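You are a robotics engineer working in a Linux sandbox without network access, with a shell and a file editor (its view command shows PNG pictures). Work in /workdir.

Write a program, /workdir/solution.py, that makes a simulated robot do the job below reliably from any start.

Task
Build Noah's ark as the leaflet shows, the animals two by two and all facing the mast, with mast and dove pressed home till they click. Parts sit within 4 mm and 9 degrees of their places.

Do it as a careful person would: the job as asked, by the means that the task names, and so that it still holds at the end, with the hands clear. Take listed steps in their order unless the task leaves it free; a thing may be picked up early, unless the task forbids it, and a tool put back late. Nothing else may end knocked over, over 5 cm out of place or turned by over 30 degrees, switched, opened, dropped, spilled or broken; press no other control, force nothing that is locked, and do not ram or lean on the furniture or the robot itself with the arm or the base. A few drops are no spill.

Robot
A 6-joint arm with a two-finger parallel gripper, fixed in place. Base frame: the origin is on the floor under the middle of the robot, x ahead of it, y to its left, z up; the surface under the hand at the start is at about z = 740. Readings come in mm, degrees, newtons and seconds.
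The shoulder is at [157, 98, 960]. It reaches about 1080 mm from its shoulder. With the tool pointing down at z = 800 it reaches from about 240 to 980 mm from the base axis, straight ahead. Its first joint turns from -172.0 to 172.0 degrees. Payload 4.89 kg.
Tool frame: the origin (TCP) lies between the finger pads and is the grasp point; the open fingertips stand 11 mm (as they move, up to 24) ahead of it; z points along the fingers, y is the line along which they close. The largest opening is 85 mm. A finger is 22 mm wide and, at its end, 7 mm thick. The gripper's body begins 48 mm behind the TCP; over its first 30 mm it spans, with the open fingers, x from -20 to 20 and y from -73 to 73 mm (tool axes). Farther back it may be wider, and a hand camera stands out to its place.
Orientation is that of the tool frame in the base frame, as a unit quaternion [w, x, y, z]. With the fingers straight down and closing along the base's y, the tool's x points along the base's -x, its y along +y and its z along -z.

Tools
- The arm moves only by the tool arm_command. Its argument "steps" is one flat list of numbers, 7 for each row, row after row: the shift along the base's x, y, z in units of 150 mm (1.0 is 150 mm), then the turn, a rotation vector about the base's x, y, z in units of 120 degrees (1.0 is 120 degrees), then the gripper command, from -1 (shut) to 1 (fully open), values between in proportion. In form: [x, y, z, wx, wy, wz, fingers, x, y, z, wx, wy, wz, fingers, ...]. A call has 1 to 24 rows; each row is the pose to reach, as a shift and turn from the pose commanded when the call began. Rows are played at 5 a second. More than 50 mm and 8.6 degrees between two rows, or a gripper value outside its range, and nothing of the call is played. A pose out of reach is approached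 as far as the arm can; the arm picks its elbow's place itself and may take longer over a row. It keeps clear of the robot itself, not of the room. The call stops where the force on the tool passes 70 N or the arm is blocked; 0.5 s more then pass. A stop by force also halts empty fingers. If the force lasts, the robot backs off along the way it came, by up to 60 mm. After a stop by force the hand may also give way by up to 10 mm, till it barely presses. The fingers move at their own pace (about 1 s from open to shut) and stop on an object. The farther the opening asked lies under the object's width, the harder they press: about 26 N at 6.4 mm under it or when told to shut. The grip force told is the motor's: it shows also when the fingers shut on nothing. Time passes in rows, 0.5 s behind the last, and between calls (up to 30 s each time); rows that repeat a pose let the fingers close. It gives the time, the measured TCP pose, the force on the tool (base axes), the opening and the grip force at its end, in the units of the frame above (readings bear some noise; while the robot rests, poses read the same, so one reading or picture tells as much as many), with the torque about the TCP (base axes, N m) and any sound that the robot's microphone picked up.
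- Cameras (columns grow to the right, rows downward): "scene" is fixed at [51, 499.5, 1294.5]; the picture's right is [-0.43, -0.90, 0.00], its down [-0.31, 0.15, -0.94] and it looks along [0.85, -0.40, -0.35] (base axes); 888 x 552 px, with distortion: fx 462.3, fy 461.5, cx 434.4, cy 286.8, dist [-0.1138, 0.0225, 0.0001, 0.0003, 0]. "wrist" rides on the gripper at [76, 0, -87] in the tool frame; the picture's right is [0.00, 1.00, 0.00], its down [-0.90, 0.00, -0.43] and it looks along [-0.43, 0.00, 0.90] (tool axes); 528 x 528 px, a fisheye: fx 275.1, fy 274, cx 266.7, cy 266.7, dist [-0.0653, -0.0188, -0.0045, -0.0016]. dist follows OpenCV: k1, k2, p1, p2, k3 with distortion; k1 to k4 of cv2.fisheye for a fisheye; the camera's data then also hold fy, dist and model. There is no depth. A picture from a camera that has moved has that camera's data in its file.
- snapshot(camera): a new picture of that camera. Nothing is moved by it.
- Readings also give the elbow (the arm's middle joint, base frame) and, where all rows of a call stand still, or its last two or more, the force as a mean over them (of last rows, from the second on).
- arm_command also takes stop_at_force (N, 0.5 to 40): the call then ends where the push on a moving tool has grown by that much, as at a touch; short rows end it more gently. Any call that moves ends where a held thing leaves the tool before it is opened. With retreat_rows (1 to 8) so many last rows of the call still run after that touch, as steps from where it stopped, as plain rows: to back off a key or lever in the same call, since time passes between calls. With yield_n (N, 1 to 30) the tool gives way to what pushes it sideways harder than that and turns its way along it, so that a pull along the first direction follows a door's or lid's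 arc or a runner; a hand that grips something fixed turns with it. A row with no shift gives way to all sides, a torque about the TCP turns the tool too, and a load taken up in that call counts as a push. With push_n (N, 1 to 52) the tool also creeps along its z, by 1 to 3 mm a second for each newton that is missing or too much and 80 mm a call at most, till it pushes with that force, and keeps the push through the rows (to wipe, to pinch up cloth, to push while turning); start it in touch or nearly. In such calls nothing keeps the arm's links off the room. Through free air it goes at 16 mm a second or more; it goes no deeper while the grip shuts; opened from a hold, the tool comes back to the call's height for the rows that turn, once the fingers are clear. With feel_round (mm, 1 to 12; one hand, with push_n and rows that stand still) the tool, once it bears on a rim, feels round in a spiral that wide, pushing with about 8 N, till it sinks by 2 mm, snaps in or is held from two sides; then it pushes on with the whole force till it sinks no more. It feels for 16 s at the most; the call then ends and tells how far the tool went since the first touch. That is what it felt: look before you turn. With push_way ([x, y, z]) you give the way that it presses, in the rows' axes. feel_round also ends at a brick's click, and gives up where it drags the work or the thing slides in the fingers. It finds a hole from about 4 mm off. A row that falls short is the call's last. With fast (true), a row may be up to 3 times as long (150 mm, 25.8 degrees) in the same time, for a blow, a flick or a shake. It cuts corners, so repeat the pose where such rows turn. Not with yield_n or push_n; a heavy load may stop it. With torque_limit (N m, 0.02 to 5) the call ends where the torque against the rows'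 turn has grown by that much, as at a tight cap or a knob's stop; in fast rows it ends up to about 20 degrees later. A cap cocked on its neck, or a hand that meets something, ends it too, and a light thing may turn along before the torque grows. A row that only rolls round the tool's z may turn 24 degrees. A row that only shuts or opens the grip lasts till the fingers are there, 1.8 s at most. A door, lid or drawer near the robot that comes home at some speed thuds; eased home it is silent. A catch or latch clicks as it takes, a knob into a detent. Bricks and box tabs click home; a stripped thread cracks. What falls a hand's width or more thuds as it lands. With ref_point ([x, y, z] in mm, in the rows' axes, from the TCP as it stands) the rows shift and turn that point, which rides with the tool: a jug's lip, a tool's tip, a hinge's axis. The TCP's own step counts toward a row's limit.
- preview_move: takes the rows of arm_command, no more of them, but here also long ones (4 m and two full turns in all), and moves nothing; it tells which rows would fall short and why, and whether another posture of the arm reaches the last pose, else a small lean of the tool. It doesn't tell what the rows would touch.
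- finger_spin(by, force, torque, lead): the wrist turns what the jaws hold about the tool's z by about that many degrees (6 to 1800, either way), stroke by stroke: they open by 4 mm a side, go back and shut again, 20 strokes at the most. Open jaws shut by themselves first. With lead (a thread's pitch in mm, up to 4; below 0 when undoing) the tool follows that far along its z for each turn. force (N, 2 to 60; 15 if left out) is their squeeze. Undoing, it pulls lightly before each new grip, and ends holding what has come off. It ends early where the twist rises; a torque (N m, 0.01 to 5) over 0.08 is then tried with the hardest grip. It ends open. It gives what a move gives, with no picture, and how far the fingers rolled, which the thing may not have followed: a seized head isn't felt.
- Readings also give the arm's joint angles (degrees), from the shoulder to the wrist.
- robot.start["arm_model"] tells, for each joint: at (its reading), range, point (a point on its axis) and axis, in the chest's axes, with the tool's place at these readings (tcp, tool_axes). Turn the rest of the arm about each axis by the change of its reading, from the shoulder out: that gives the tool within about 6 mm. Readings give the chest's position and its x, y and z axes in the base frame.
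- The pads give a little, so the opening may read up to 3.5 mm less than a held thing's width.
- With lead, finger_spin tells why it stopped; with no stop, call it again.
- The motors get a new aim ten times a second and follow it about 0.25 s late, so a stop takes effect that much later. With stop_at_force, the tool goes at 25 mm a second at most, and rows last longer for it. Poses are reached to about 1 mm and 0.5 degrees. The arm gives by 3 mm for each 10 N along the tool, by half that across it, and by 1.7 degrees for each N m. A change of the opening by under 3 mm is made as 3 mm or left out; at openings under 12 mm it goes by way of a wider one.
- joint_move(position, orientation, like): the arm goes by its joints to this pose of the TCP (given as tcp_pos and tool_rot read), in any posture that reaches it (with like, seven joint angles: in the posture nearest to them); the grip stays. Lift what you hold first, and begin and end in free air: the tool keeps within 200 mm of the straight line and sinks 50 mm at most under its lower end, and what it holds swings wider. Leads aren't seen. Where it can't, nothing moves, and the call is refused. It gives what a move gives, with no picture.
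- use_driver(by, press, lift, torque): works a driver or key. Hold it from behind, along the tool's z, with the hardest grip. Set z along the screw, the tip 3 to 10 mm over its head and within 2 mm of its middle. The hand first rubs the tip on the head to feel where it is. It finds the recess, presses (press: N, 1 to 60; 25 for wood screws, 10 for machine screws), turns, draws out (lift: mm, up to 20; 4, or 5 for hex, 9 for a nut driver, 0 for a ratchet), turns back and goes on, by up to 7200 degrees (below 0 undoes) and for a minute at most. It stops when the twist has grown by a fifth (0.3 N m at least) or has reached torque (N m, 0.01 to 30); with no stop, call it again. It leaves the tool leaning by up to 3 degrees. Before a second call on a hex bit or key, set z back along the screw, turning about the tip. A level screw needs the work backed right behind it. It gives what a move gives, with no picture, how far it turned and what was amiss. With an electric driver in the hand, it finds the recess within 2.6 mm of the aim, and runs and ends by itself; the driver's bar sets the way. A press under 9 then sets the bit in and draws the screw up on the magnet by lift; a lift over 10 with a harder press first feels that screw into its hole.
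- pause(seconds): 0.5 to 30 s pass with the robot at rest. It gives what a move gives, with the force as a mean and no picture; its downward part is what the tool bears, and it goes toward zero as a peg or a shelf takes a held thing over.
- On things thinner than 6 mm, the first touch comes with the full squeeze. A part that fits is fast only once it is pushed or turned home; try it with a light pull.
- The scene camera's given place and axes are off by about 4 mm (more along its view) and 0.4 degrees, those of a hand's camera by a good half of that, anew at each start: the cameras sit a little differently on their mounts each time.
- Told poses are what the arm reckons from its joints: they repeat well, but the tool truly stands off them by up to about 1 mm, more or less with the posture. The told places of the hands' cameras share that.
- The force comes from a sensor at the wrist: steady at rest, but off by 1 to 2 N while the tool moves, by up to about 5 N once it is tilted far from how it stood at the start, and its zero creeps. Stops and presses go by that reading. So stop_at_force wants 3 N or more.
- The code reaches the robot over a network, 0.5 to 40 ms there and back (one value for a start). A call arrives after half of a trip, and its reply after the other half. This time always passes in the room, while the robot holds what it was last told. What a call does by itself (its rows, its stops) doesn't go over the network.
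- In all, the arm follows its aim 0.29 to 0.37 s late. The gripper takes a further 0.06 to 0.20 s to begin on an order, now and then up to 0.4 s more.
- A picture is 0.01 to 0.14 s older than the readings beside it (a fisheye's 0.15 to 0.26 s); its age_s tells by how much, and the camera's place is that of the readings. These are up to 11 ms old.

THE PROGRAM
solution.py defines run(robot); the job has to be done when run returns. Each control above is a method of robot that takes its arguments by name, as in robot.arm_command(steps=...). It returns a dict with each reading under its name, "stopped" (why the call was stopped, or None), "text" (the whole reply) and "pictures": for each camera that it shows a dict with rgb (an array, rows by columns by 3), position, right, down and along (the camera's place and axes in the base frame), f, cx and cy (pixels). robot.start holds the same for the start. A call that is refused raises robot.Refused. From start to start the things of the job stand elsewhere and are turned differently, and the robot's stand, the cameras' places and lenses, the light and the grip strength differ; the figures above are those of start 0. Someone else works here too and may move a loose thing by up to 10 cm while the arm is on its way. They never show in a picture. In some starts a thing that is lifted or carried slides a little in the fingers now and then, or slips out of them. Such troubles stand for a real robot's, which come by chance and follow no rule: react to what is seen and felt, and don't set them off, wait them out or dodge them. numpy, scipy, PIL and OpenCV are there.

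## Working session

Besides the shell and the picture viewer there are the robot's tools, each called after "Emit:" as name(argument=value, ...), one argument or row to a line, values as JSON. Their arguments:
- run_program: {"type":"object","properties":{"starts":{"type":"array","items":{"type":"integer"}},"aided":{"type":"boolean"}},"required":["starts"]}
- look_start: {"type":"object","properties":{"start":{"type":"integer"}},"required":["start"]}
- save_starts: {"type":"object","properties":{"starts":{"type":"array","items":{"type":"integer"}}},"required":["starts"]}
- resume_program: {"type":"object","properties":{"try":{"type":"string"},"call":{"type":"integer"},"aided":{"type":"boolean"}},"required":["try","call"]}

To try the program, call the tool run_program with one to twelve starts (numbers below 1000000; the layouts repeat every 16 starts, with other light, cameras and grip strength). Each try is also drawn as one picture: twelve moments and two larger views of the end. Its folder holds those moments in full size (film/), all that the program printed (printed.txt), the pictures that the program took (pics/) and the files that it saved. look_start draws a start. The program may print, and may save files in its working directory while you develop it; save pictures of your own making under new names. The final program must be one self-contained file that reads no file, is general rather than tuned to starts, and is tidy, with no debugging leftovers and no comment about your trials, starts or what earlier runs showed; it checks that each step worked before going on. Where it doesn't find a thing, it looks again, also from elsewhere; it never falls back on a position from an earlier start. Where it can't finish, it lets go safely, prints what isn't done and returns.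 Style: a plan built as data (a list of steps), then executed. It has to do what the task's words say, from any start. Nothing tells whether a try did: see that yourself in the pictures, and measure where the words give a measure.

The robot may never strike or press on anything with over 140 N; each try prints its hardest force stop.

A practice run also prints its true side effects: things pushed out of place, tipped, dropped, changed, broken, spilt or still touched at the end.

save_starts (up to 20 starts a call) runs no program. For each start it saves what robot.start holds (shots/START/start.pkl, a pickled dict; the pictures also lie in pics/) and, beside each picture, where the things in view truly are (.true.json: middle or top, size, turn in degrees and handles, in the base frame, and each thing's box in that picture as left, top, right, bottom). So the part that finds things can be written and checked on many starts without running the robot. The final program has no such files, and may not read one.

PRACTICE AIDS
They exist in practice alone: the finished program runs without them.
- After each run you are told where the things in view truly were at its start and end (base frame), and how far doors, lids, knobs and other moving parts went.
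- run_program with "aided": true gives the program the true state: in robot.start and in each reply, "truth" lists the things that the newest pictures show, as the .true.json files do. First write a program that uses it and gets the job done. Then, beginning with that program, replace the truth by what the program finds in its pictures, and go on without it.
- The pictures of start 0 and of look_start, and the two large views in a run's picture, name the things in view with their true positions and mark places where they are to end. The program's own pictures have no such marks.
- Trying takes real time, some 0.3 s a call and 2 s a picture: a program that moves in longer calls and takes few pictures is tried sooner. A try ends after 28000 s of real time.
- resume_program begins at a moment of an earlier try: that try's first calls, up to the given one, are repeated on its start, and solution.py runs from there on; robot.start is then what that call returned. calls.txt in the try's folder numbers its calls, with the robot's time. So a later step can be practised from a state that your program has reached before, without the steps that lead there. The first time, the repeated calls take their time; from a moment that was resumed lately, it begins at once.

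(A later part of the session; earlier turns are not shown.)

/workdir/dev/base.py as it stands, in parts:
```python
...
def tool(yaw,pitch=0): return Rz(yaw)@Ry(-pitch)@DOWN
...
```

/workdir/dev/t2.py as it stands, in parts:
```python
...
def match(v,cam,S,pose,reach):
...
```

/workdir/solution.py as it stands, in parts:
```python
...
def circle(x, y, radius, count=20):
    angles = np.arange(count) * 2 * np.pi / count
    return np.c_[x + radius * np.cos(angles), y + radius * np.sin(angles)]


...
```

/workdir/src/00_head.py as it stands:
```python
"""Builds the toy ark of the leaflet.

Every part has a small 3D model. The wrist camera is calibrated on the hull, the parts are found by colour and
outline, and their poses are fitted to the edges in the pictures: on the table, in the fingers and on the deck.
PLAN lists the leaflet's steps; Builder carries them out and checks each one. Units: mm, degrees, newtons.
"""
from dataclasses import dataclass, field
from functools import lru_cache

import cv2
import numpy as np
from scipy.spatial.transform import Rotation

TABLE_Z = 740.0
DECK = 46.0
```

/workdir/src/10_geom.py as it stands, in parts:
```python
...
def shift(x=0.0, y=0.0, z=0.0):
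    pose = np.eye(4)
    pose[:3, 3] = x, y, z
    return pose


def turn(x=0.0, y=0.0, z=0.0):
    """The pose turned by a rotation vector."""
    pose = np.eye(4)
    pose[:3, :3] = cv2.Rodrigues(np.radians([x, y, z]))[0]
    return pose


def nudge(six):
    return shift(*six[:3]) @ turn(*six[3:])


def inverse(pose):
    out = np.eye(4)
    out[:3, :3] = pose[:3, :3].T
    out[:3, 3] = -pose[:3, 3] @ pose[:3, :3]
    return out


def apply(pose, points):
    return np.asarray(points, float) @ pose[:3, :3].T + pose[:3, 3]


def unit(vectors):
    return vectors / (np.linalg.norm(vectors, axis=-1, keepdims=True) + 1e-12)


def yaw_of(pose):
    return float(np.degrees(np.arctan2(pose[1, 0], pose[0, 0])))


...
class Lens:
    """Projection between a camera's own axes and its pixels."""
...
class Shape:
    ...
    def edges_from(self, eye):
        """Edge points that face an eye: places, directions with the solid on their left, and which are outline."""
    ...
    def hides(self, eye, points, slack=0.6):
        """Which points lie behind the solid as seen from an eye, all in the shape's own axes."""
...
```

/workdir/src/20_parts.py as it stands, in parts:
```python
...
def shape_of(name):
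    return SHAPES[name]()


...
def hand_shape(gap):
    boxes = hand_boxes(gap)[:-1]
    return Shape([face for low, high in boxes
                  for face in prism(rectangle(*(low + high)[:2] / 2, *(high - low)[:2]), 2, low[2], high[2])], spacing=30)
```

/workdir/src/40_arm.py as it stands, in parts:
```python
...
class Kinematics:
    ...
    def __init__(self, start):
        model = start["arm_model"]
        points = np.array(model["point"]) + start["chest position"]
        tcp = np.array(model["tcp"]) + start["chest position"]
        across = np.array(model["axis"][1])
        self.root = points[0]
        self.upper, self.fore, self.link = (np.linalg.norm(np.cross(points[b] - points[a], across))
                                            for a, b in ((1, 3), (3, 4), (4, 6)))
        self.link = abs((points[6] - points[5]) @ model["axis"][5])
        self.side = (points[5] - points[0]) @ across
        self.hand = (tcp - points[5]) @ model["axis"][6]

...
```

View /workdir/v/a.jpg

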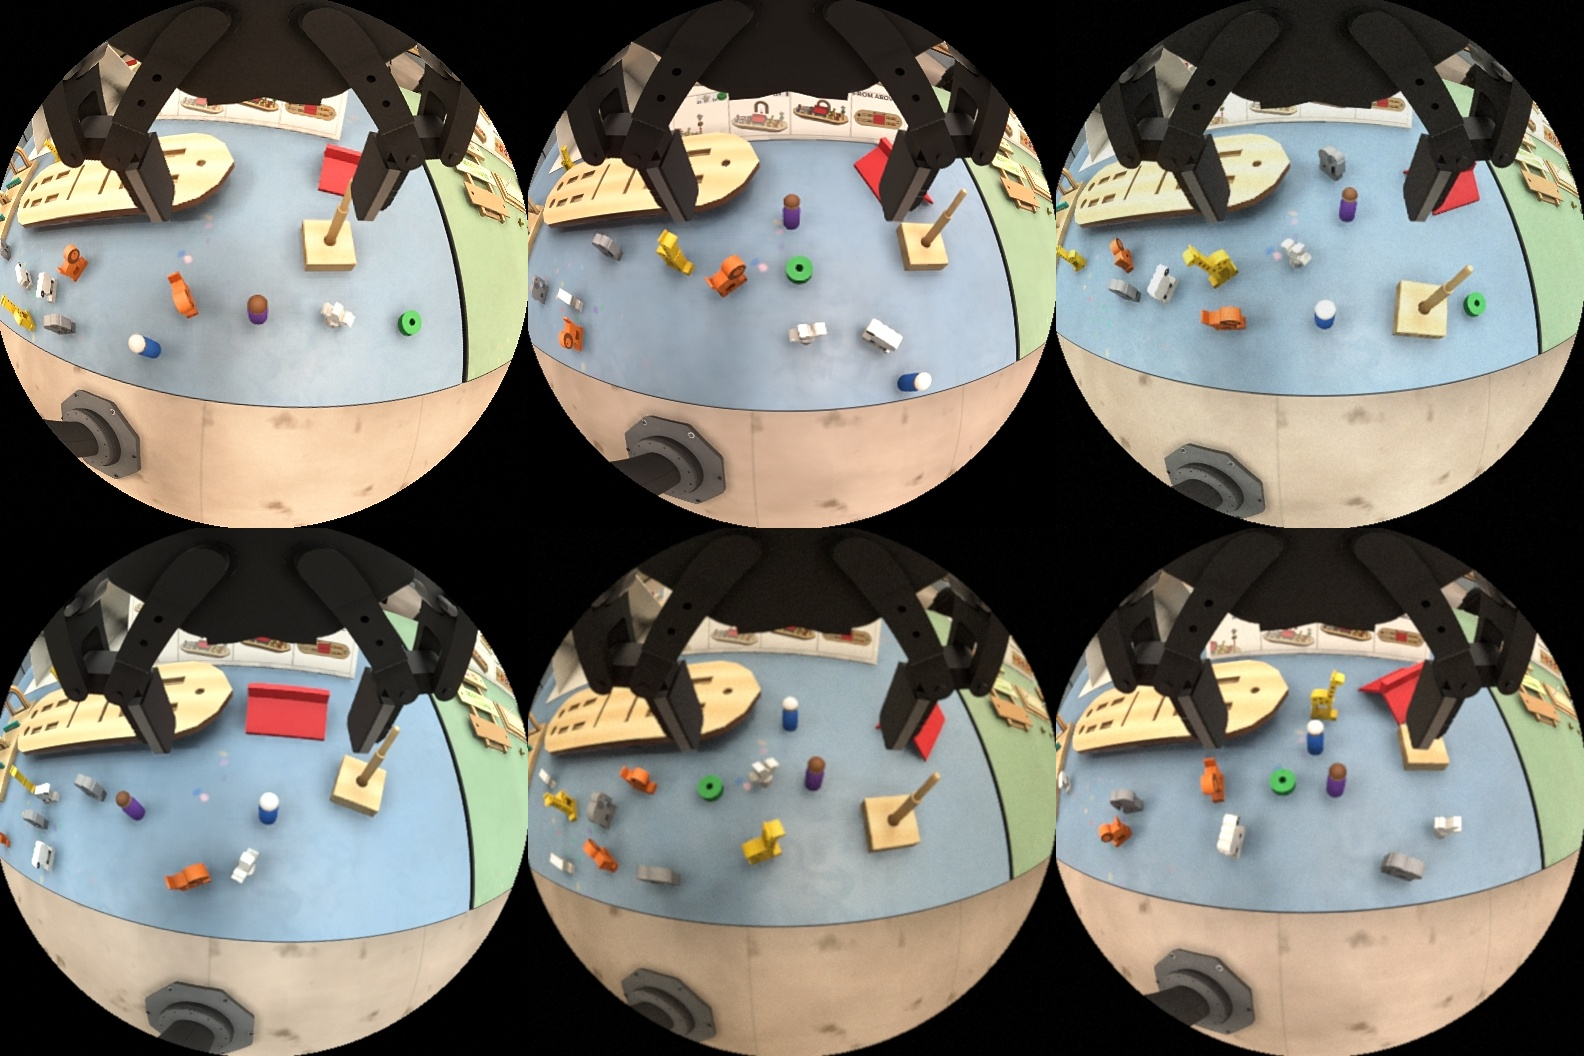

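```bash
cd /workdir; cat > src/30_vision.py <<'EOF'
# ---------------------------------------------------------------- seeing

PAINTS = {}


def sample(image, pixels, interpolation=cv2.INTER_LINEAR):
    pixels = np.float32(pixels)
    return cv2.remap(image, pixels[..., 0], pixels[..., 1], interpolation)


class View:
    """A wrist picture with the tool's pose at that moment."""

    def __init__(self, picture, reading, gap):
        self.rgb, self.lens, self.gap = np.asarray(picture["rgb"]), Lens(picture), gap
        self.told = shift(*picture["position"])
        axes = np.array([picture["right"], picture["down"], picture["along"]])
        self.told[:3, :3] = Rotation.from_matrix(axes.T).as_matrix()
        self.reading, self.tool, self.pose = reading, reading, self.told
        self.hand = hand_shape(round(gap))

    def project(self, points):
        return self.lens.project(apply(inverse(self.pose), points))

    def framed(self, pixels):
        return np.linalg.norm(pixels - self.lens.centre, axis=-1) < 0.46 * len(self.rgb)

    @cached_property
    def smooth(self):
        return cv2.GaussianBlur(np.float32(self.rgb), (0, 0), 0.6)

    def tints(self):
        """Each pixel's redness, blueness and brightness on a log scale, counted from the table's."""
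        red, green, blue = np.log(self.smooth + 12).transpose(2, 0, 1)
        tints = np.dstack([red - green, blue - green, np.log(self.smooth.mean(2) + 12)])
        some = tints[::3, ::3].reshape(-1, 3)
        table = np.float32([-0.15, 0.1, 5.1])
        for width in (0.13, 0.08, 0.05):
            near = (np.linalg.norm(some[:, :2] - table[:2], axis=1) < width) & (some[:, 2] > 4.4)
            table = np.median(some[near], axis=0) if near.sum() > 20 else table
        return tints - table

    @cached_property
    def paints(self):
        """For each paint, how likely each pixel shows it (0 to 255)."""
        tints, odds = self.tints(), {}
        for name, (mean, whitening) in PAINTS.items():
            matrix = np.zeros((3, 3), np.float32)
            matrix[np.tril_indices(3)] = whitening
            far = cv2.transform(tints, np.c_[matrix, -matrix @ mean]) ** 2 @ np.ones(3, np.float32)
            odds[name] = np.linalg.det(matrix) ** 0.5 / (1 + far / 7) ** 5
        total = sum(odds.values()) + 0.02
        return {name: np.uint8(255 * odd / total) for name, odd in odds.items()}

    def likeness(self, paints):
        return sum(np.float32(self.paints[paint]) for paint in paints) / 255

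    def draw(self, shape, pose, corner=(0, 0), size=None):
        """A shape's silhouette in a window of the picture."""
        mask = np.zeros(self.rgb.shape[:2] if size is None else (size[1], size[0]), np.uint8)
        pixels = self.project(apply(pose, shape.triangles)) - corner
        (ax, ay), (bx, by) = (pixels[:, 1:] - pixels[:, :1]).transpose(1, 2, 0)
        for triangle in np.int32(pixels[ax * by < ay * bx] * 16):
            cv2.fillConvexPoly(mask, triangle, 1, shift=4)
        return mask

    @cached_property
    def open(self):
        """The pixels that show the room rather than the hand."""
        free = 1 - cv2.dilate(self.draw(self.hand, self.tool), np.ones((3, 3), np.uint8))
        return free * self.framed(np.indices(free.shape).T)


def seen_edges(view, shape, pose, others=()):
    """The shape's edge points that nothing hides, with their pixels, outward normals and which are outline."""
    eye = view.pose[:3, 3]
    at, way, outline = shape.edges_from(apply(inverse(pose), eye))
    points = apply(pose, at)
    pixels = view.project(points)
    keep = view.framed(pixels)
    for solid, place in ((shape, pose), (view.hand, view.tool), *others):
        back = inverse(place)
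        keep[keep] = ~solid.hides(apply(back, eye), apply(back, points[keep]))
    along = view.project(apply(pose, at + 0.1 * way)) - pixels
    keep &= np.linalg.norm(along, axis=1) * np.linalg.norm(points - eye, axis=1) > 0.03 * view.lens.focal[0]
    return at[keep], pixels[keep], unit(along[keep])[:, ::-1] * [-1, 1], outline[keep]


class Match:
    """Where a view shows a shape's edges, searched within some pixels of where a pose puts them."""

    def __init__(self, view, shape, pose, reach, paints=(), others=()):
        at, pixels, normals, outline = seen_edges(view, shape, pose, others)
        self.view, self.at, self.normals, self.outline = view, at, normals, outline
        self.pixels, self.weights = pixels, np.zeros(len(at))
        if not len(at):
            return
        steps = np.arange(-reach - 2, reach + 2.1, 0.5)
        lines = pixels[:, None] + normals[:, None] * steps[:, None]
        beside = normals[:, None, ::-1] * [-0.8, 0.8]
        colours = sum(sample(view.smooth, lines + beside * side, cv2.INTER_CUBIC) for side in (-1, 0, 1)).clip(1) / 3
        slope = np.linalg.norm(colours[:, 4:-2] - colours[:, 2:-4], axis=2)
        steps, height = steps[4:-4], slope[:, 1:-1]
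        merit = ((height >= slope[:, 2:]) & (height > slope[:, :-2]) & (height > 5)) * np.sqrt(height)
        merit = merit * np.exp(-(steps / reach) ** 2)
        if paints:
            like = sample(view.likeness(paints), lines)
            merit[outline] *= (0.4 + (like[:, :-8] - like[:, 8:]).clip(-0.2))[outline]
        i, j = np.arange(len(at)), merit.argmax(1)
        before, peak, after = slope[i, j], slope[i, j + 1], slope[i, j + 2]
        found = steps[j] + (0.25 * (before - after) / (before - 2 * peak + after - 1e-6)).clip(-0.5, 0.5)
        # Edges between two colours are drawn more sharply than edges between light and shade.
        coloured = (np.linalg.norm(unit(colours[i, j]) - unit(colours[i, j + 8]), axis=1) / 0.06 - 0.5).clip(0, 1)
        self.pixels = pixels + normals * found[:, None] + np.outer(1 - coloured, [0.15, 0.4])
        self.weights = (merit[i, j] > 0) * (0.35 + 0.65 * coloured)
        inner, outer = colours[i, j].sum(1), colours[i, j + 8].sum(1)
        self.glare = (inner - outer) / (inner + outer)

    def errors(self, pose, swell=(0, 0), camera=None):
        relative = inverse(self.view.pose if camera is None else camera) @ pose
        return ((self.view.lens.project(apply(relative, self.at)) - self.pixels) * self.normals).sum(1) + swell[0] * self.outline + swell[1] * self.glare


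def solve(errors, values, spread, tolerance):
    """Least squares that discounts outliers and keeps each value within about its spread of zero."""
    stiffness = (0.8 / np.maximum(spread, 1e-4)) ** 2
    for _ in range(3):
        error = errors(values)
        slopes = np.array([(errors(values + step) - error) / 1e-3 for step in np.eye(len(values)) * 1e-3])
        weighted = slopes / (1 + (error / tolerance) ** 2)
        values = values - np.linalg.solve(weighted @ slopes.T + np.diag(stiffness), weighted @ error + stiffness * values)
    return values


def fit(name, pose, views, freedom, others=(), reaches=(5, 3, 2), frame=None):
    """The pose that best explains the edges, and the share of the edges that it explains.

    Freedom tells how far it may shift and turn in a frame, by default the base's axes at the thing's foot.
    """
    frame = shift(*pose[:3, 3]) if frame is None else frame
    relative, values = inverse(frame) @ pose, np.zeros(8)
    for reach in reaches:
        matches = [Match(view, shape_of(name), pose, reach, COATS[name], others) for view in views]
        matches = [match for match in matches if match.weights.any()]
        if not matches:
            return pose, 0.0

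        def errors(v):
            trial = frame @ nudge(v[:6]) @ relative
            return np.concatenate([match.errors(trial, v[6:]) * match.weights for match in matches])

        values = solve(errors, values, np.r_[freedom, 0.3, 1], reach / 5)
        pose = frame @ nudge(values[:6]) @ relative
    fit.last = values
    agreed = np.concatenate([(abs(match.errors(pose, values[6:])) < 1) & (match.weights > 0) for match in matches])
    return pose, float(agreed.mean())


class Eye:
    """The wrist camera, and how it truly sits on the tool."""

    def __init__(self):
        self.told_mount = self.mount = self.offset = None

    def place(self, view):
        if self.mount is not None:
            view.tool = shift(*-self.offset) @ view.told @ inverse(self.told_mount)
            view.tool[:3, 3] += 0.35 * (view.reading[:3, 3] - view.tool[:3, 3])
            view.pose = view.tool @ self.mount
        return view

    def calibrate(self, views, hull):
        """Fits the camera's mount and the hull's pose to views from several sides; gives that pose."""
        system = np.concatenate([np.c_[view.reading[:3, :3], np.eye(3)] for view in views] + [0.1 * np.eye(6)[3:]])
        gaps = np.concatenate([view.told[:3, 3] - view.reading[:3, 3] for view in views] + [np.zeros(3)])
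        arm, self.offset = np.linalg.lstsq(system, gaps, rcond=None)[0].reshape(2, 3)
        self.told_mount = self.mount = shift(*arm)
        turns = Rotation.from_matrix([(inverse(view.reading) @ view.told)[:3, :3] for view in views])
        self.told_mount[:3, :3] = turns.mean().as_matrix()
        values = np.zeros(14)
        for reach in (10, 6, 3, 2, 2):
            matches = [Match(self.place(view), shape_of("hull"), hull @ nudge(values[6:12]), reach, COATS["hull"]) for view in views]

            def errors(v):
                mount, pose = self.told_mount @ nudge(v[:6]), hull @ nudge(v[6:12])
                return np.concatenate([m.errors(pose, v[12:], m.view.tool @ mount) * m.weights for m in matches])

            values = solve(errors, values, [3, 3, 5, 1, 1, 1, 20, 20, 0.1, 0.1, 0.1, 5, 0.3, 1], reach / 5)
            self.mount = self.told_mount @ nudge(values[:6])
        self.last = values
        for view in views:
            self.place(view)
        return hull @ nudge(values[6:12])


EOF
sed -i 's/from functools import lru_cache/from functools import cached_property, lru_cache/' src/00_head.py
cat > dev/lib.py <<'EOF'
import pickle,sys,time,glob
for f in sorted(glob.glob('/workdir/src/*.py')): exec(compile(open(f).read(),f,'exec'))
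np.set_printoptions(precision=2,suppress=True,linewidth=170)
def mkview(p):
    t=shift(*p['tcp']); t[:3,:3]=Rotation.from_quat(p['rot'],scalar_first=True).as_matrix(); return View(p,t,p.get('gap',85))
def overlay(v,items,centre=None,half=60,k=4,others=()):
    c=(v.project(apply(items[0][1],shape_of(items[0][0]).middle)) if centre is None else np.array(centre)).astype(int).clip(half,528-half)
    im=cv2.resize(v.rgb[c[1]-half:c[1]+half,c[0]-half:c[0]+half,::-1],None,fx=k,fy=k,interpolation=cv2.INTER_CUBIC)
    for n,p in items:
        at,px,nn,o=seen_edges(v,shape_of(n),p,others)
        for q,oo in zip(px,o): cv2.circle(im,tuple(((q-c+half+.5)*k).astype(int)),1,(0,0,255) if oo else (255,0,255),-1)
    return im[::-1,::-1].copy()
def sheet(ims,cols,f='v/a.jpg'):
    ims=list(ims)
    while len(ims)%cols: ims.append(ims[0]*0)
    cv2.imwrite('/workdir/'+f,np.vstack([np.hstack(ims[i:i+cols]) for i in range(0,len(ims),cols)]))
TN={'ark hull':'hull','cabin gable':'gable','cabin wall':'wall','cabin roof':'roof','blue peg doll':'blue doll','purple peg doll':'purple doll'}
def truepose(t):
    n=TN.get(t['name'],t['name'].split()[-1]); return n,shift(*t['centre'][:2],t['foot_top_z'][0])@turn(z=t['yaw'])@shift(-shape_of(n).middle[0])
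EOF
cat > dev/t3.py <<'EOF'
exec(open('dev/lib.py').read())
import collections; COATS=collections.defaultdict(tuple)
e=Eye(); V=[mkview(pickle.load(open(f'runs/003_start0/cal_{i}.pkl','rb'))) for i in range(12)]
t=time.time(); H=e.calibrate(V,shift(752,91,740)@turn(z=-89)); print(time.time()-t,e.last,e.mount[:3,3],e.offset)
L=lambda *n:[e.place(mkview(pickle.load(open(f'runs/004_start0/{k}.pkl','rb')))) for k in n]
ims=[]
F=[9,9,3,2,2,9]
R=shift(703,472,740)@turn(z=-79)
for n,p,vs,h in (('lion',shift(575,10,740)@turn(z=90),L('lion_0','lion_1','lion_2','lion_3'),60),('elephant',shift(575,10,740)@turn(z=90),L('elephant_0','elephant_1','elephant_2','elephant_3'),60),('sheep',shift(575,9,740)@turn(z=90),L('sheep_0','sheep_1','sheep_2','sheep_3'),60),
  ('giraffe',shift(575,8,740)@turn(z=90),L('giraffe_0','giraffe_1','giraffe_2','giraffe_3'),90),('dove',shift(575,10,740)@turn(z=-90),L('dove_0','dove_1','dove_2','dove_3'),60),('blue doll',shift(575,10,740),L('blue_0','blue_1','blue_2','blue_3'),60),
  ('gable',shift(575,10,740)@turn(z=90),L('gable_0','gable_1'),90),('wall',shift(519,10,740)@turn(z=90),L('wall_0','wall_0'),90),('roof',shift(556,-389,740)@turn(z=134),L('roof_2','roof_0','roof_1'),90),
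  ('mast',shift(686.5,-244.5,745),L('mast_0','mast_1','mast_2'),120),('stand',shift(686.5,-244.5,740)@turn(z=4),L('mast_0','mast_1','mast_2'),60),('ring',shift(851,-276,740),L('ring_0','ring_1'),45),
  ('rainbow',R@shift(0,112,5),L('rack_2','rack_3','rack_4'),120),('rack',R,L('rack_2','rack_4','rack_1'),180),('easel',shift(900,296,740)@turn(z=-90),L('board_1','board_0','board_2'),180)):
    t=time.time(); oth=[(shape_of('rack'),R)] if n=='rainbow' else [(shape_of('stand'),shift(686.5,-244.5,740))] if n=='mast' else []
    q,s=fit(n,p,vs,F,oth,reaches=(10,5,3,2)); print(n,len(shape_of(n).triangles),q[:3,3],round(yaw_of(q),1),fit.last[3:],round(s,2),round(time.time()-t,2)); ims.append(overlay(vs[1],[(n,q)],half=h,k=180/h,others=oth))
sheet(ims,5)
EOF
python3 dev/t3.py
```

```text
1.2610647678375244 [-1.17 -0.35 -4.16 -0.18 -0.   -0.07  0.27  0.28 -0.    0.08  0.06  0.21  0.44  0.83] [ 77.75  -1.13 -91.14] [ 0.68 -0.17 -0.92]
lion 200 [575.11  10.65 741.03] 89.5 [ 0.23 -1.14 -0.48 -0.08  0.21] 0.86 0.17
elephant 180 [575.05   9.98 741.17] 90.1 [ 0.11 -0.7   0.07  0.01  0.42] 0.89 0.15
sheep 216 [575.37   8.75 741.22] 90.2 [ 0.05 -0.89  0.16  0.16  0.03] 0.81 0.16
giraffe 188 [575.95   7.44 741.62] 90.0 [-0.19 -0.19 -0.02  0.18  0.67] 0.86 0.19
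dove 192 [575.29  10.76 740.62] -89.3 [ 0.1  -0.59  0.65  0.12 -0.02] 0.82 0.23
blue doll 356 [576.33  10.21 741.52] 0.6 [-0.13 -0.35  0.62  0.37  0.41] 0.92 0.3
gable 64 [575.75   9.84 741.02] 90.2 [-0.01 -0.45  0.25  0.16  0.1 ] 0.94 0.11
wall 60 [520.05   9.76 740.47] 90.1 [-0.07 -0.28  0.05  0.2   0.26] 1.0 0.09
roof 32 [ 556.23 -389.68  740.55] 133.8 [ 0.01 -0.04 -0.19  0.17  0.15] 0.93 0.15
mast 196 [ 686.61 -243.97  745.58] 13.8 [-0.14 -0.02 13.77  0.04  0.76] 0.9 0.25
stand 12 [ 686.53 -243.68  740.27] 2.3 [-0.62 -0.8  -1.69  1.16 -0.08] 0.61 0.11
ring 76 [ 847.49 -273.16  741.84] 4.0 [-0.22 -0.42  4.02  0.05  0.61] 0.84 0.11
rainbow 180 [812.18 493.05 748.7 ] -78.9 [-0.01 -0.64  0.09 -0.28 -0.73] 0.71 0.37
rack 12 [703.53 472.23 741.65] -79.0 [ 0.24 -0.21  0.03 -0.24 -0.07] 0.81 0.15
easel 36 [904.84 299.5  735.55] -89.8 [ 0.26 -4.86  0.16 -0.35 -0.35] 0.58 0.25
```

View /workdir/v/a.jpg

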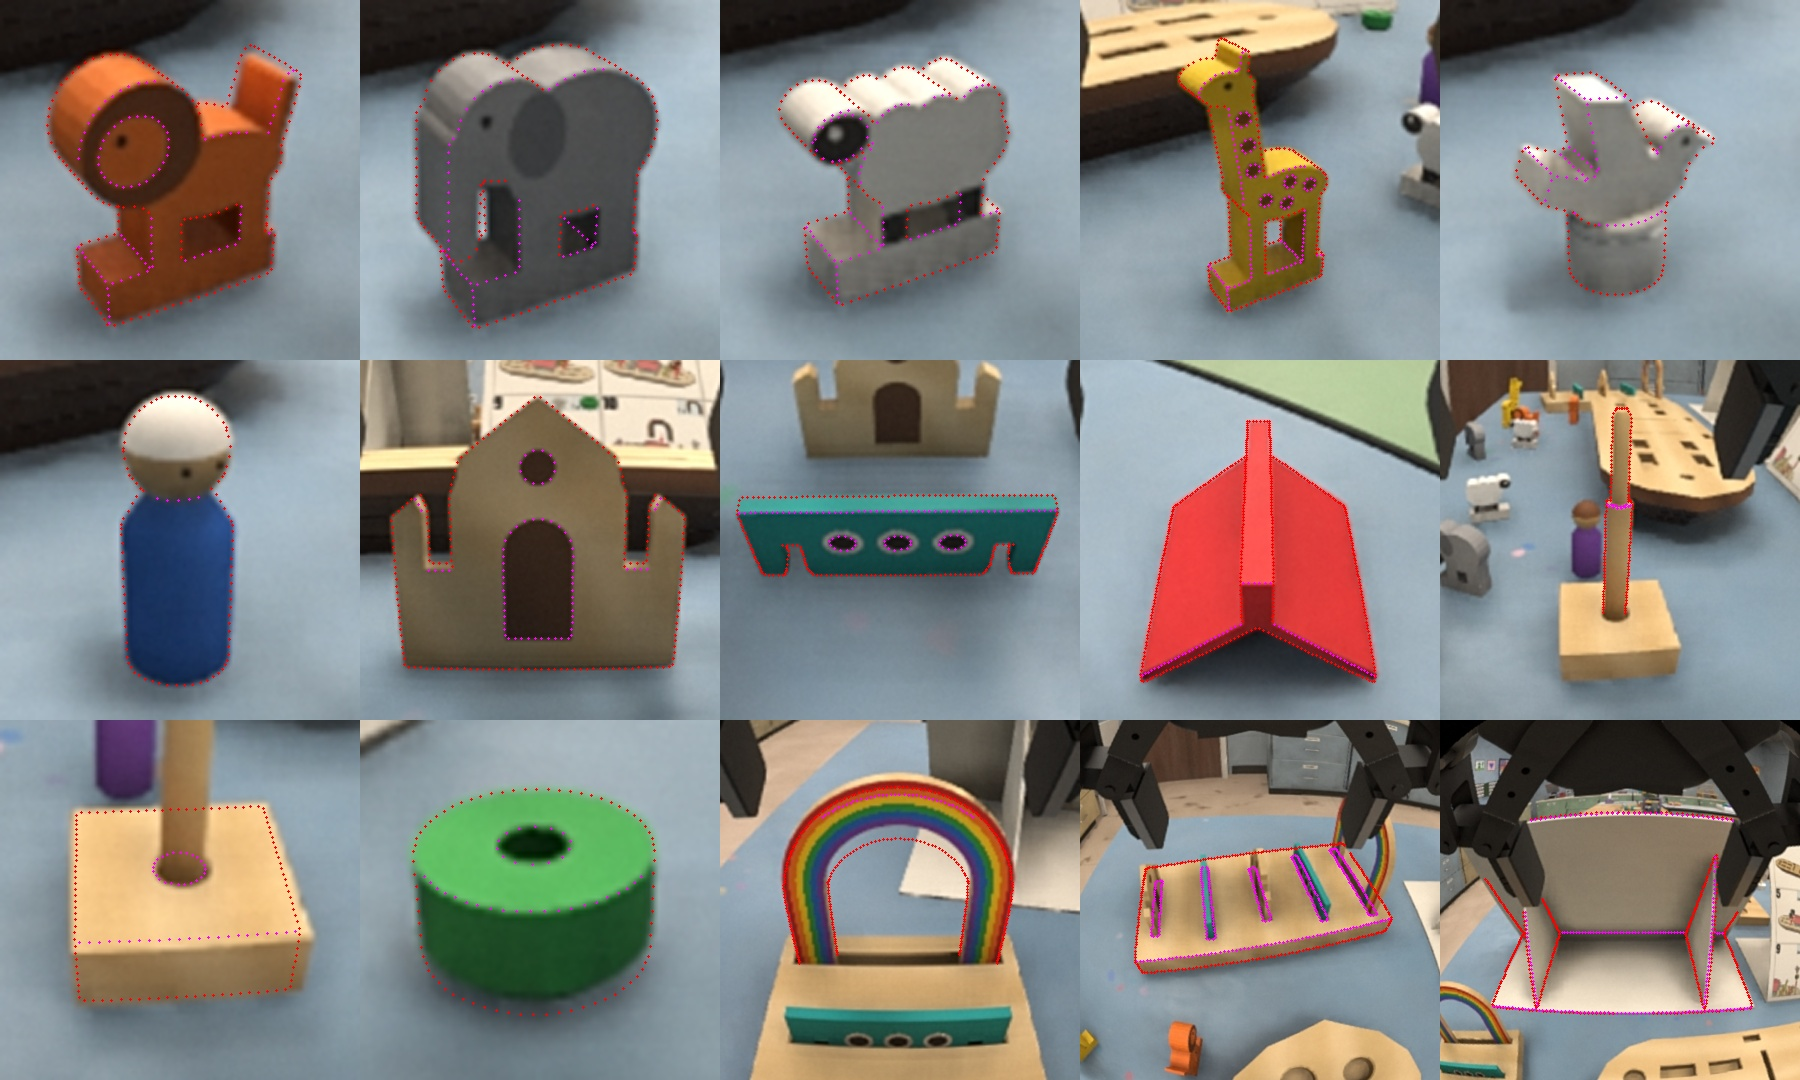

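```bash
cd /workdir && ls && ls src dev runs && wc -l src/* && cat src/00_head.py src/10_geom.py
```

```text
dev
pics
runs
shots
solution.py
src
start0
v
dev:
base.py
cal0.pkl
explore2.py
explore3.py
lib.py
rect.py
t1.py
t2.py
t3.py

runs:
002_start0
003_start0
004_start0
005_start1
005_start13
005_start15
005_start4
005_start6
005_start9

src:
00_head.py
10_geom.py
20_parts.py
30_vision.py
40_arm.py
   17 src/00_head.py
  229 src/10_geom.py
  147 src/20_parts.py
  195 src/30_vision.py
  121 src/40_arm.py
  709 total
"""Builds the toy ark of the leaflet.

Every part has a small 3D model. The wrist camera is calibrated on the hull, the parts are found by colour and
outline, and their poses are fitted to the edges in the pictures: on the table, in the fingers and on the deck.
PLAN lists the leaflet's steps; Builder carries them out and checks each one. Units: mm, degrees, newtons.
"""
from dataclasses import dataclass, field
from functools import cached_property, lru_cache

import cv2
import numpy as np
from scipy.spatial.transform import Rotation

TABLE_Z = 740.0
DECK = 46.0


# ---------------------------------------------------------------- poses and cameras

def shift(x=0.0, y=0.0, z=0.0):
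    pose = np.eye(4)
    pose[:3, 3] = x, y, z
    return pose


def turn(x=0.0, y=0.0, z=0.0):
    """The pose turned by a rotation vector."""
    pose = np.eye(4)
    pose[:3, :3] = cv2.Rodrigues(np.radians([x, y, z]))[0]
    return pose


def nudge(six):
    return shift(*six[:3]) @ turn(*six[3:])


def inverse(pose):
    out = np.eye(4)
    out[:3, :3] = pose[:3, :3].T
    out[:3, 3] = -pose[:3, 3] @ pose[:3, :3]
    return out


def apply(pose, points):
    return np.asarray(points, float) @ pose[:3, :3].T + pose[:3, 3]


def unit(vectors):
    return vectors / (np.linalg.norm(vectors, axis=-1, keepdims=True) + 1e-12)


def yaw_of(pose):
    return float(np.degrees(np.arctan2(pose[1, 0], pose[0, 0])))


def tilt_of(pose):
    return float(np.degrees(np.arccos(np.clip(pose[2, 2], -1, 1))))


def turn_between(a, b):
    return Rotation.from_matrix(b[:3, :3] @ a[:3, :3].T).as_rotvec(degrees=True)


def apart(a, b):
    """Distance and angle between two poses."""
    return float(np.linalg.norm(a[:3, 3] - b[:3, 3])), float(np.linalg.norm(turn_between(a, b)))


def wrap(angle):
    return (angle + 180.0) % 360.0 - 180.0


class Lens:
    """Projection between a camera's own axes and its pixels."""

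    def __init__(self, picture):
        self.focal = np.array([picture["f"], picture.get("fy", picture["f"])], float)
        self.centre = np.array([picture["cx"], picture["cy"]], float)
        self.dist = np.array(picture.get("dist", np.zeros(5)), float)
        self.fisheye = picture.get("model") == "fisheye"

    def project(self, points):
        flat, depth, k = points[..., :2], points[..., 2], self.dist
        radius = np.linalg.norm(flat, axis=-1) + 1e-9
        angle = np.arctan2(radius, depth)
        if self.fisheye:
            s = angle ** 2
            reach = angle * (1 + s * (k[0] + s * (k[1] + s * (k[2] + s * k[3]))))
        else:
            s = np.tan(angle) ** 2
            reach = np.tan(angle) * (1 + s * (k[0] + s * (k[1] + s * k[4])))
        reach = np.where(angle > 1.2, 3.0, reach)
        return flat * (reach / radius)[..., None] * self.focal + self.centre


# ---------------------------------------------------------------- shapes

def oval(x, y, half_width, half_height=None, count=24):
    angles = np.arange(count) * 2 * np.pi / count
    return np.c_[x + half_width * np.cos(angles), y + (half_height or half_width) * np.sin(angles)]


def stroke(start, end, radius):
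    return cv2.convexHull(np.float32(np.r_[oval(*start, radius), oval(*end, radius)]))[:, 0]


def rectangle(x, y, width, height):
    return np.array([[-1, -1], [1, -1], [1, 1], [-1, 1]]) * [width / 2, height / 2] + [x, y]


def mirrored(half):
    return list(half) + [(-x, z) for x, z in reversed(half) if x]


def merged(*outlines):
    """The outline round overlapping outlines; a hole in it is joined to it by a slit."""
    scale, origin = 16, np.array([30, 5])
    image = np.zeros((100 * scale, 60 * scale), np.uint8)
    for outline in outlines:
        cv2.fillPoly(image, [np.int32(((outline + origin) * scale).round())], 1)
    contours = sorted(cv2.findContours(image, cv2.RETR_LIST, cv2.CHAIN_APPROX_NONE)[0], key=cv2.contourArea)
    *holes, outer = (cv2.approxPolyDP(c, 0.2 * scale, True)[:, 0] / scale - origin for c in contours)
    for hole in holes[-1:]:
        gaps = np.linalg.norm(outer[:, None] - hole, axis=2)
        i, j = np.unravel_index(gaps.argmin(), gaps.shape)
        outer = np.r_[outer[:i + 1], hole[j:], hole[:j + 1], outer[i:]]
    return outer


def lifted(outline, axis, level):
    return np.insert(np.array(outline, float), axis, level, axis=1)


def area_vector(face):
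    return np.cross(face, np.roll(face, -1, 0)).sum(0) / 2


def prism(outline, axis, low, high):
    """The faces of an outline drawn out along an axis, each wound counter-clockwise from outside."""
    bottom, top = lifted(outline, axis, low), lifted(outline, axis, high)
    if area_vector(top)[axis] < 0:
        bottom, top = bottom[::-1], top[::-1]
    sides = [np.array([bottom[i - 1], bottom[i], top[i], top[i - 1]]) for i in range(len(top))]
    return [top, bottom[::-1]] + sides


def slab(outline, thickness):
    return prism(outline, 1, -thickness / 2, thickness / 2)


def lathe(profile, count=20):
    """The faces of a (radius, height) profile, listed from below, turned about an upright axis."""
    rings = [lifted(oval(0, 0, radius, count=count), 2, z) for radius, z in profile]
    sides = [np.array([a[i - 1], a[i], b[i], b[i - 1]]) for a, b in zip(rings, rings[1:]) for i in range(count)]
    return [rings[-1], rings[0][::-1]] + sides


def mark(outline, axis, level, facing=1):
    """An outline painted on, or cut into, a face."""
    loop = lifted(outline, axis, level)
    return loop if area_vector(loop)[axis] * facing > 0 else loop[::-1]


def side_marks(outlines, thickness):
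    return [mark(outline, 1, side * thickness / 2, side) for outline in outlines for side in (-1, 1)]


def triangulate(face):
    normal, left, triangles = area_vector(face), list(face), []
    while len(left) > 3:
        for i in range(len(left)):
            ear = np.array([left[i - 2], left[i - 1], left[i]])
            inward = np.cross(normal, np.roll(ear, -1, 0) - ear)
            inside = (((np.array(left)[:, None] - ear) * inward).sum(2) > 1e-6).all(1)
            if area_vector(ear) @ normal > 0 and not inside.any():
                break
        triangles.append(ear)
        del left[i - 1]
    return triangles + [np.array(left)]


class Shape:
    """A solid as triangles, with the edges that a picture may show and points that cover its skin."""

    def __init__(self, faces, marks=(), spacing=3.0, edges_above=-np.inf):
        self.faces, self.marks = faces, list(marks)
        self.triangles = np.array([t for face in faces for t in triangulate(face)])
        corners = np.concatenate(faces)
        self.low, self.high = corners.min(0), corners.max(0)
        self.middle = (self.low + self.high) / 2
        self.radius = float(np.linalg.norm(corners - self.middle, axis=1).max())
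        self.corners = np.unique(corners.round(3), axis=0)
        self.skin = self._cover(spacing)
        self._find_edges(spacing * 0.6, edges_above)

    def _cover(self, spacing):
        points = []
        for a, b, c in self.triangles:
            steps = int(max(map(np.linalg.norm, (b - a, c - a, c - b))) / spacing * 1.5) + 1
            u, v = np.nonzero(np.add.outer(np.arange(steps + 1), np.arange(steps + 1)) <= steps)
            points.append(a + (np.outer(u, b - a) + np.outer(v, c - a)) / steps)
        points = np.concatenate([self.corners] + points)
        return points[np.unique((points / spacing).round(), axis=0, return_index=True)[1]]

    def _find_edges(self, spacing, lowest):
        edges = {}
        for face in self.faces + self.marks:
            normal = unit(area_vector(face))
            for a, b in zip(face, np.roll(face, -1, 0)):
                edges.setdefault(frozenset((tuple(a.round(3)), tuple(b.round(3)))), [a, b]).append(normal)
        rows = []
        for a, b, *normals in edges.values():
            if len(normals) > 2 or min(a[2], b[2]) < lowest:
                continue
            count = int(np.linalg.norm(b - a) / spacing + 0.6)
            for i in range(count):
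                rows.append([a + (b - a) * (i + 0.5) / count, unit(b - a), normals[0], normals[-1],
                             np.full(3, len(normals))])
        self.edge_at, self.edge_way, self.edge_left, self.edge_right, uses = np.array(rows).transpose(1, 0, 2)
        self.edge_marked = uses[:, 0] == 1
        self.edge_sharp = (self.edge_left * self.edge_right).sum(1) < 0.65

    def edges_from(self, eye):
        """Edge points that face an eye: places, directions with the solid on their left, and which are outline."""
        sight = unit(eye - self.edge_at)
        left, right = (sight * self.edge_left).sum(1), (sight * self.edge_right).sum(1)
        outline = left * right < 0
        keep = outline | ((np.minimum(left, right) > 0.25) & (self.edge_sharp | self.edge_marked))
        way = self.edge_way * np.where(left > 0, 1, -1)[:, None]
        return self.edge_at[keep], way[keep], outline[keep]

    def hides(self, eye, points, slack=0.6):
        """Which points lie behind the solid as seen from an eye, all in the shape's own axes."""
        lengths = np.linalg.norm(points - eye, axis=1)
        rays = (points - eye) / lengths[:, None]
        hidden = np.linalg.norm(np.cross(rays, self.middle - eye), axis=1) < self.radius
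        if hidden.any():
            a, b, c = (self.triangles - eye).transpose(1, 0, 2)
            sides = np.array([np.cross(a, b), np.cross(b, c), np.cross(c, a)])
            volume = (sides[0] * c).sum(1)
            parts = rays[hidden] @ sides[:, volume < 0].transpose(0, 2, 1)
            nearer = volume[volume < 0] > parts.sum(0) * (lengths[hidden, None] - slack)
            hidden[hidden] = ((parts < 0).all(0) & nearer).any(1)
        return hidden
```

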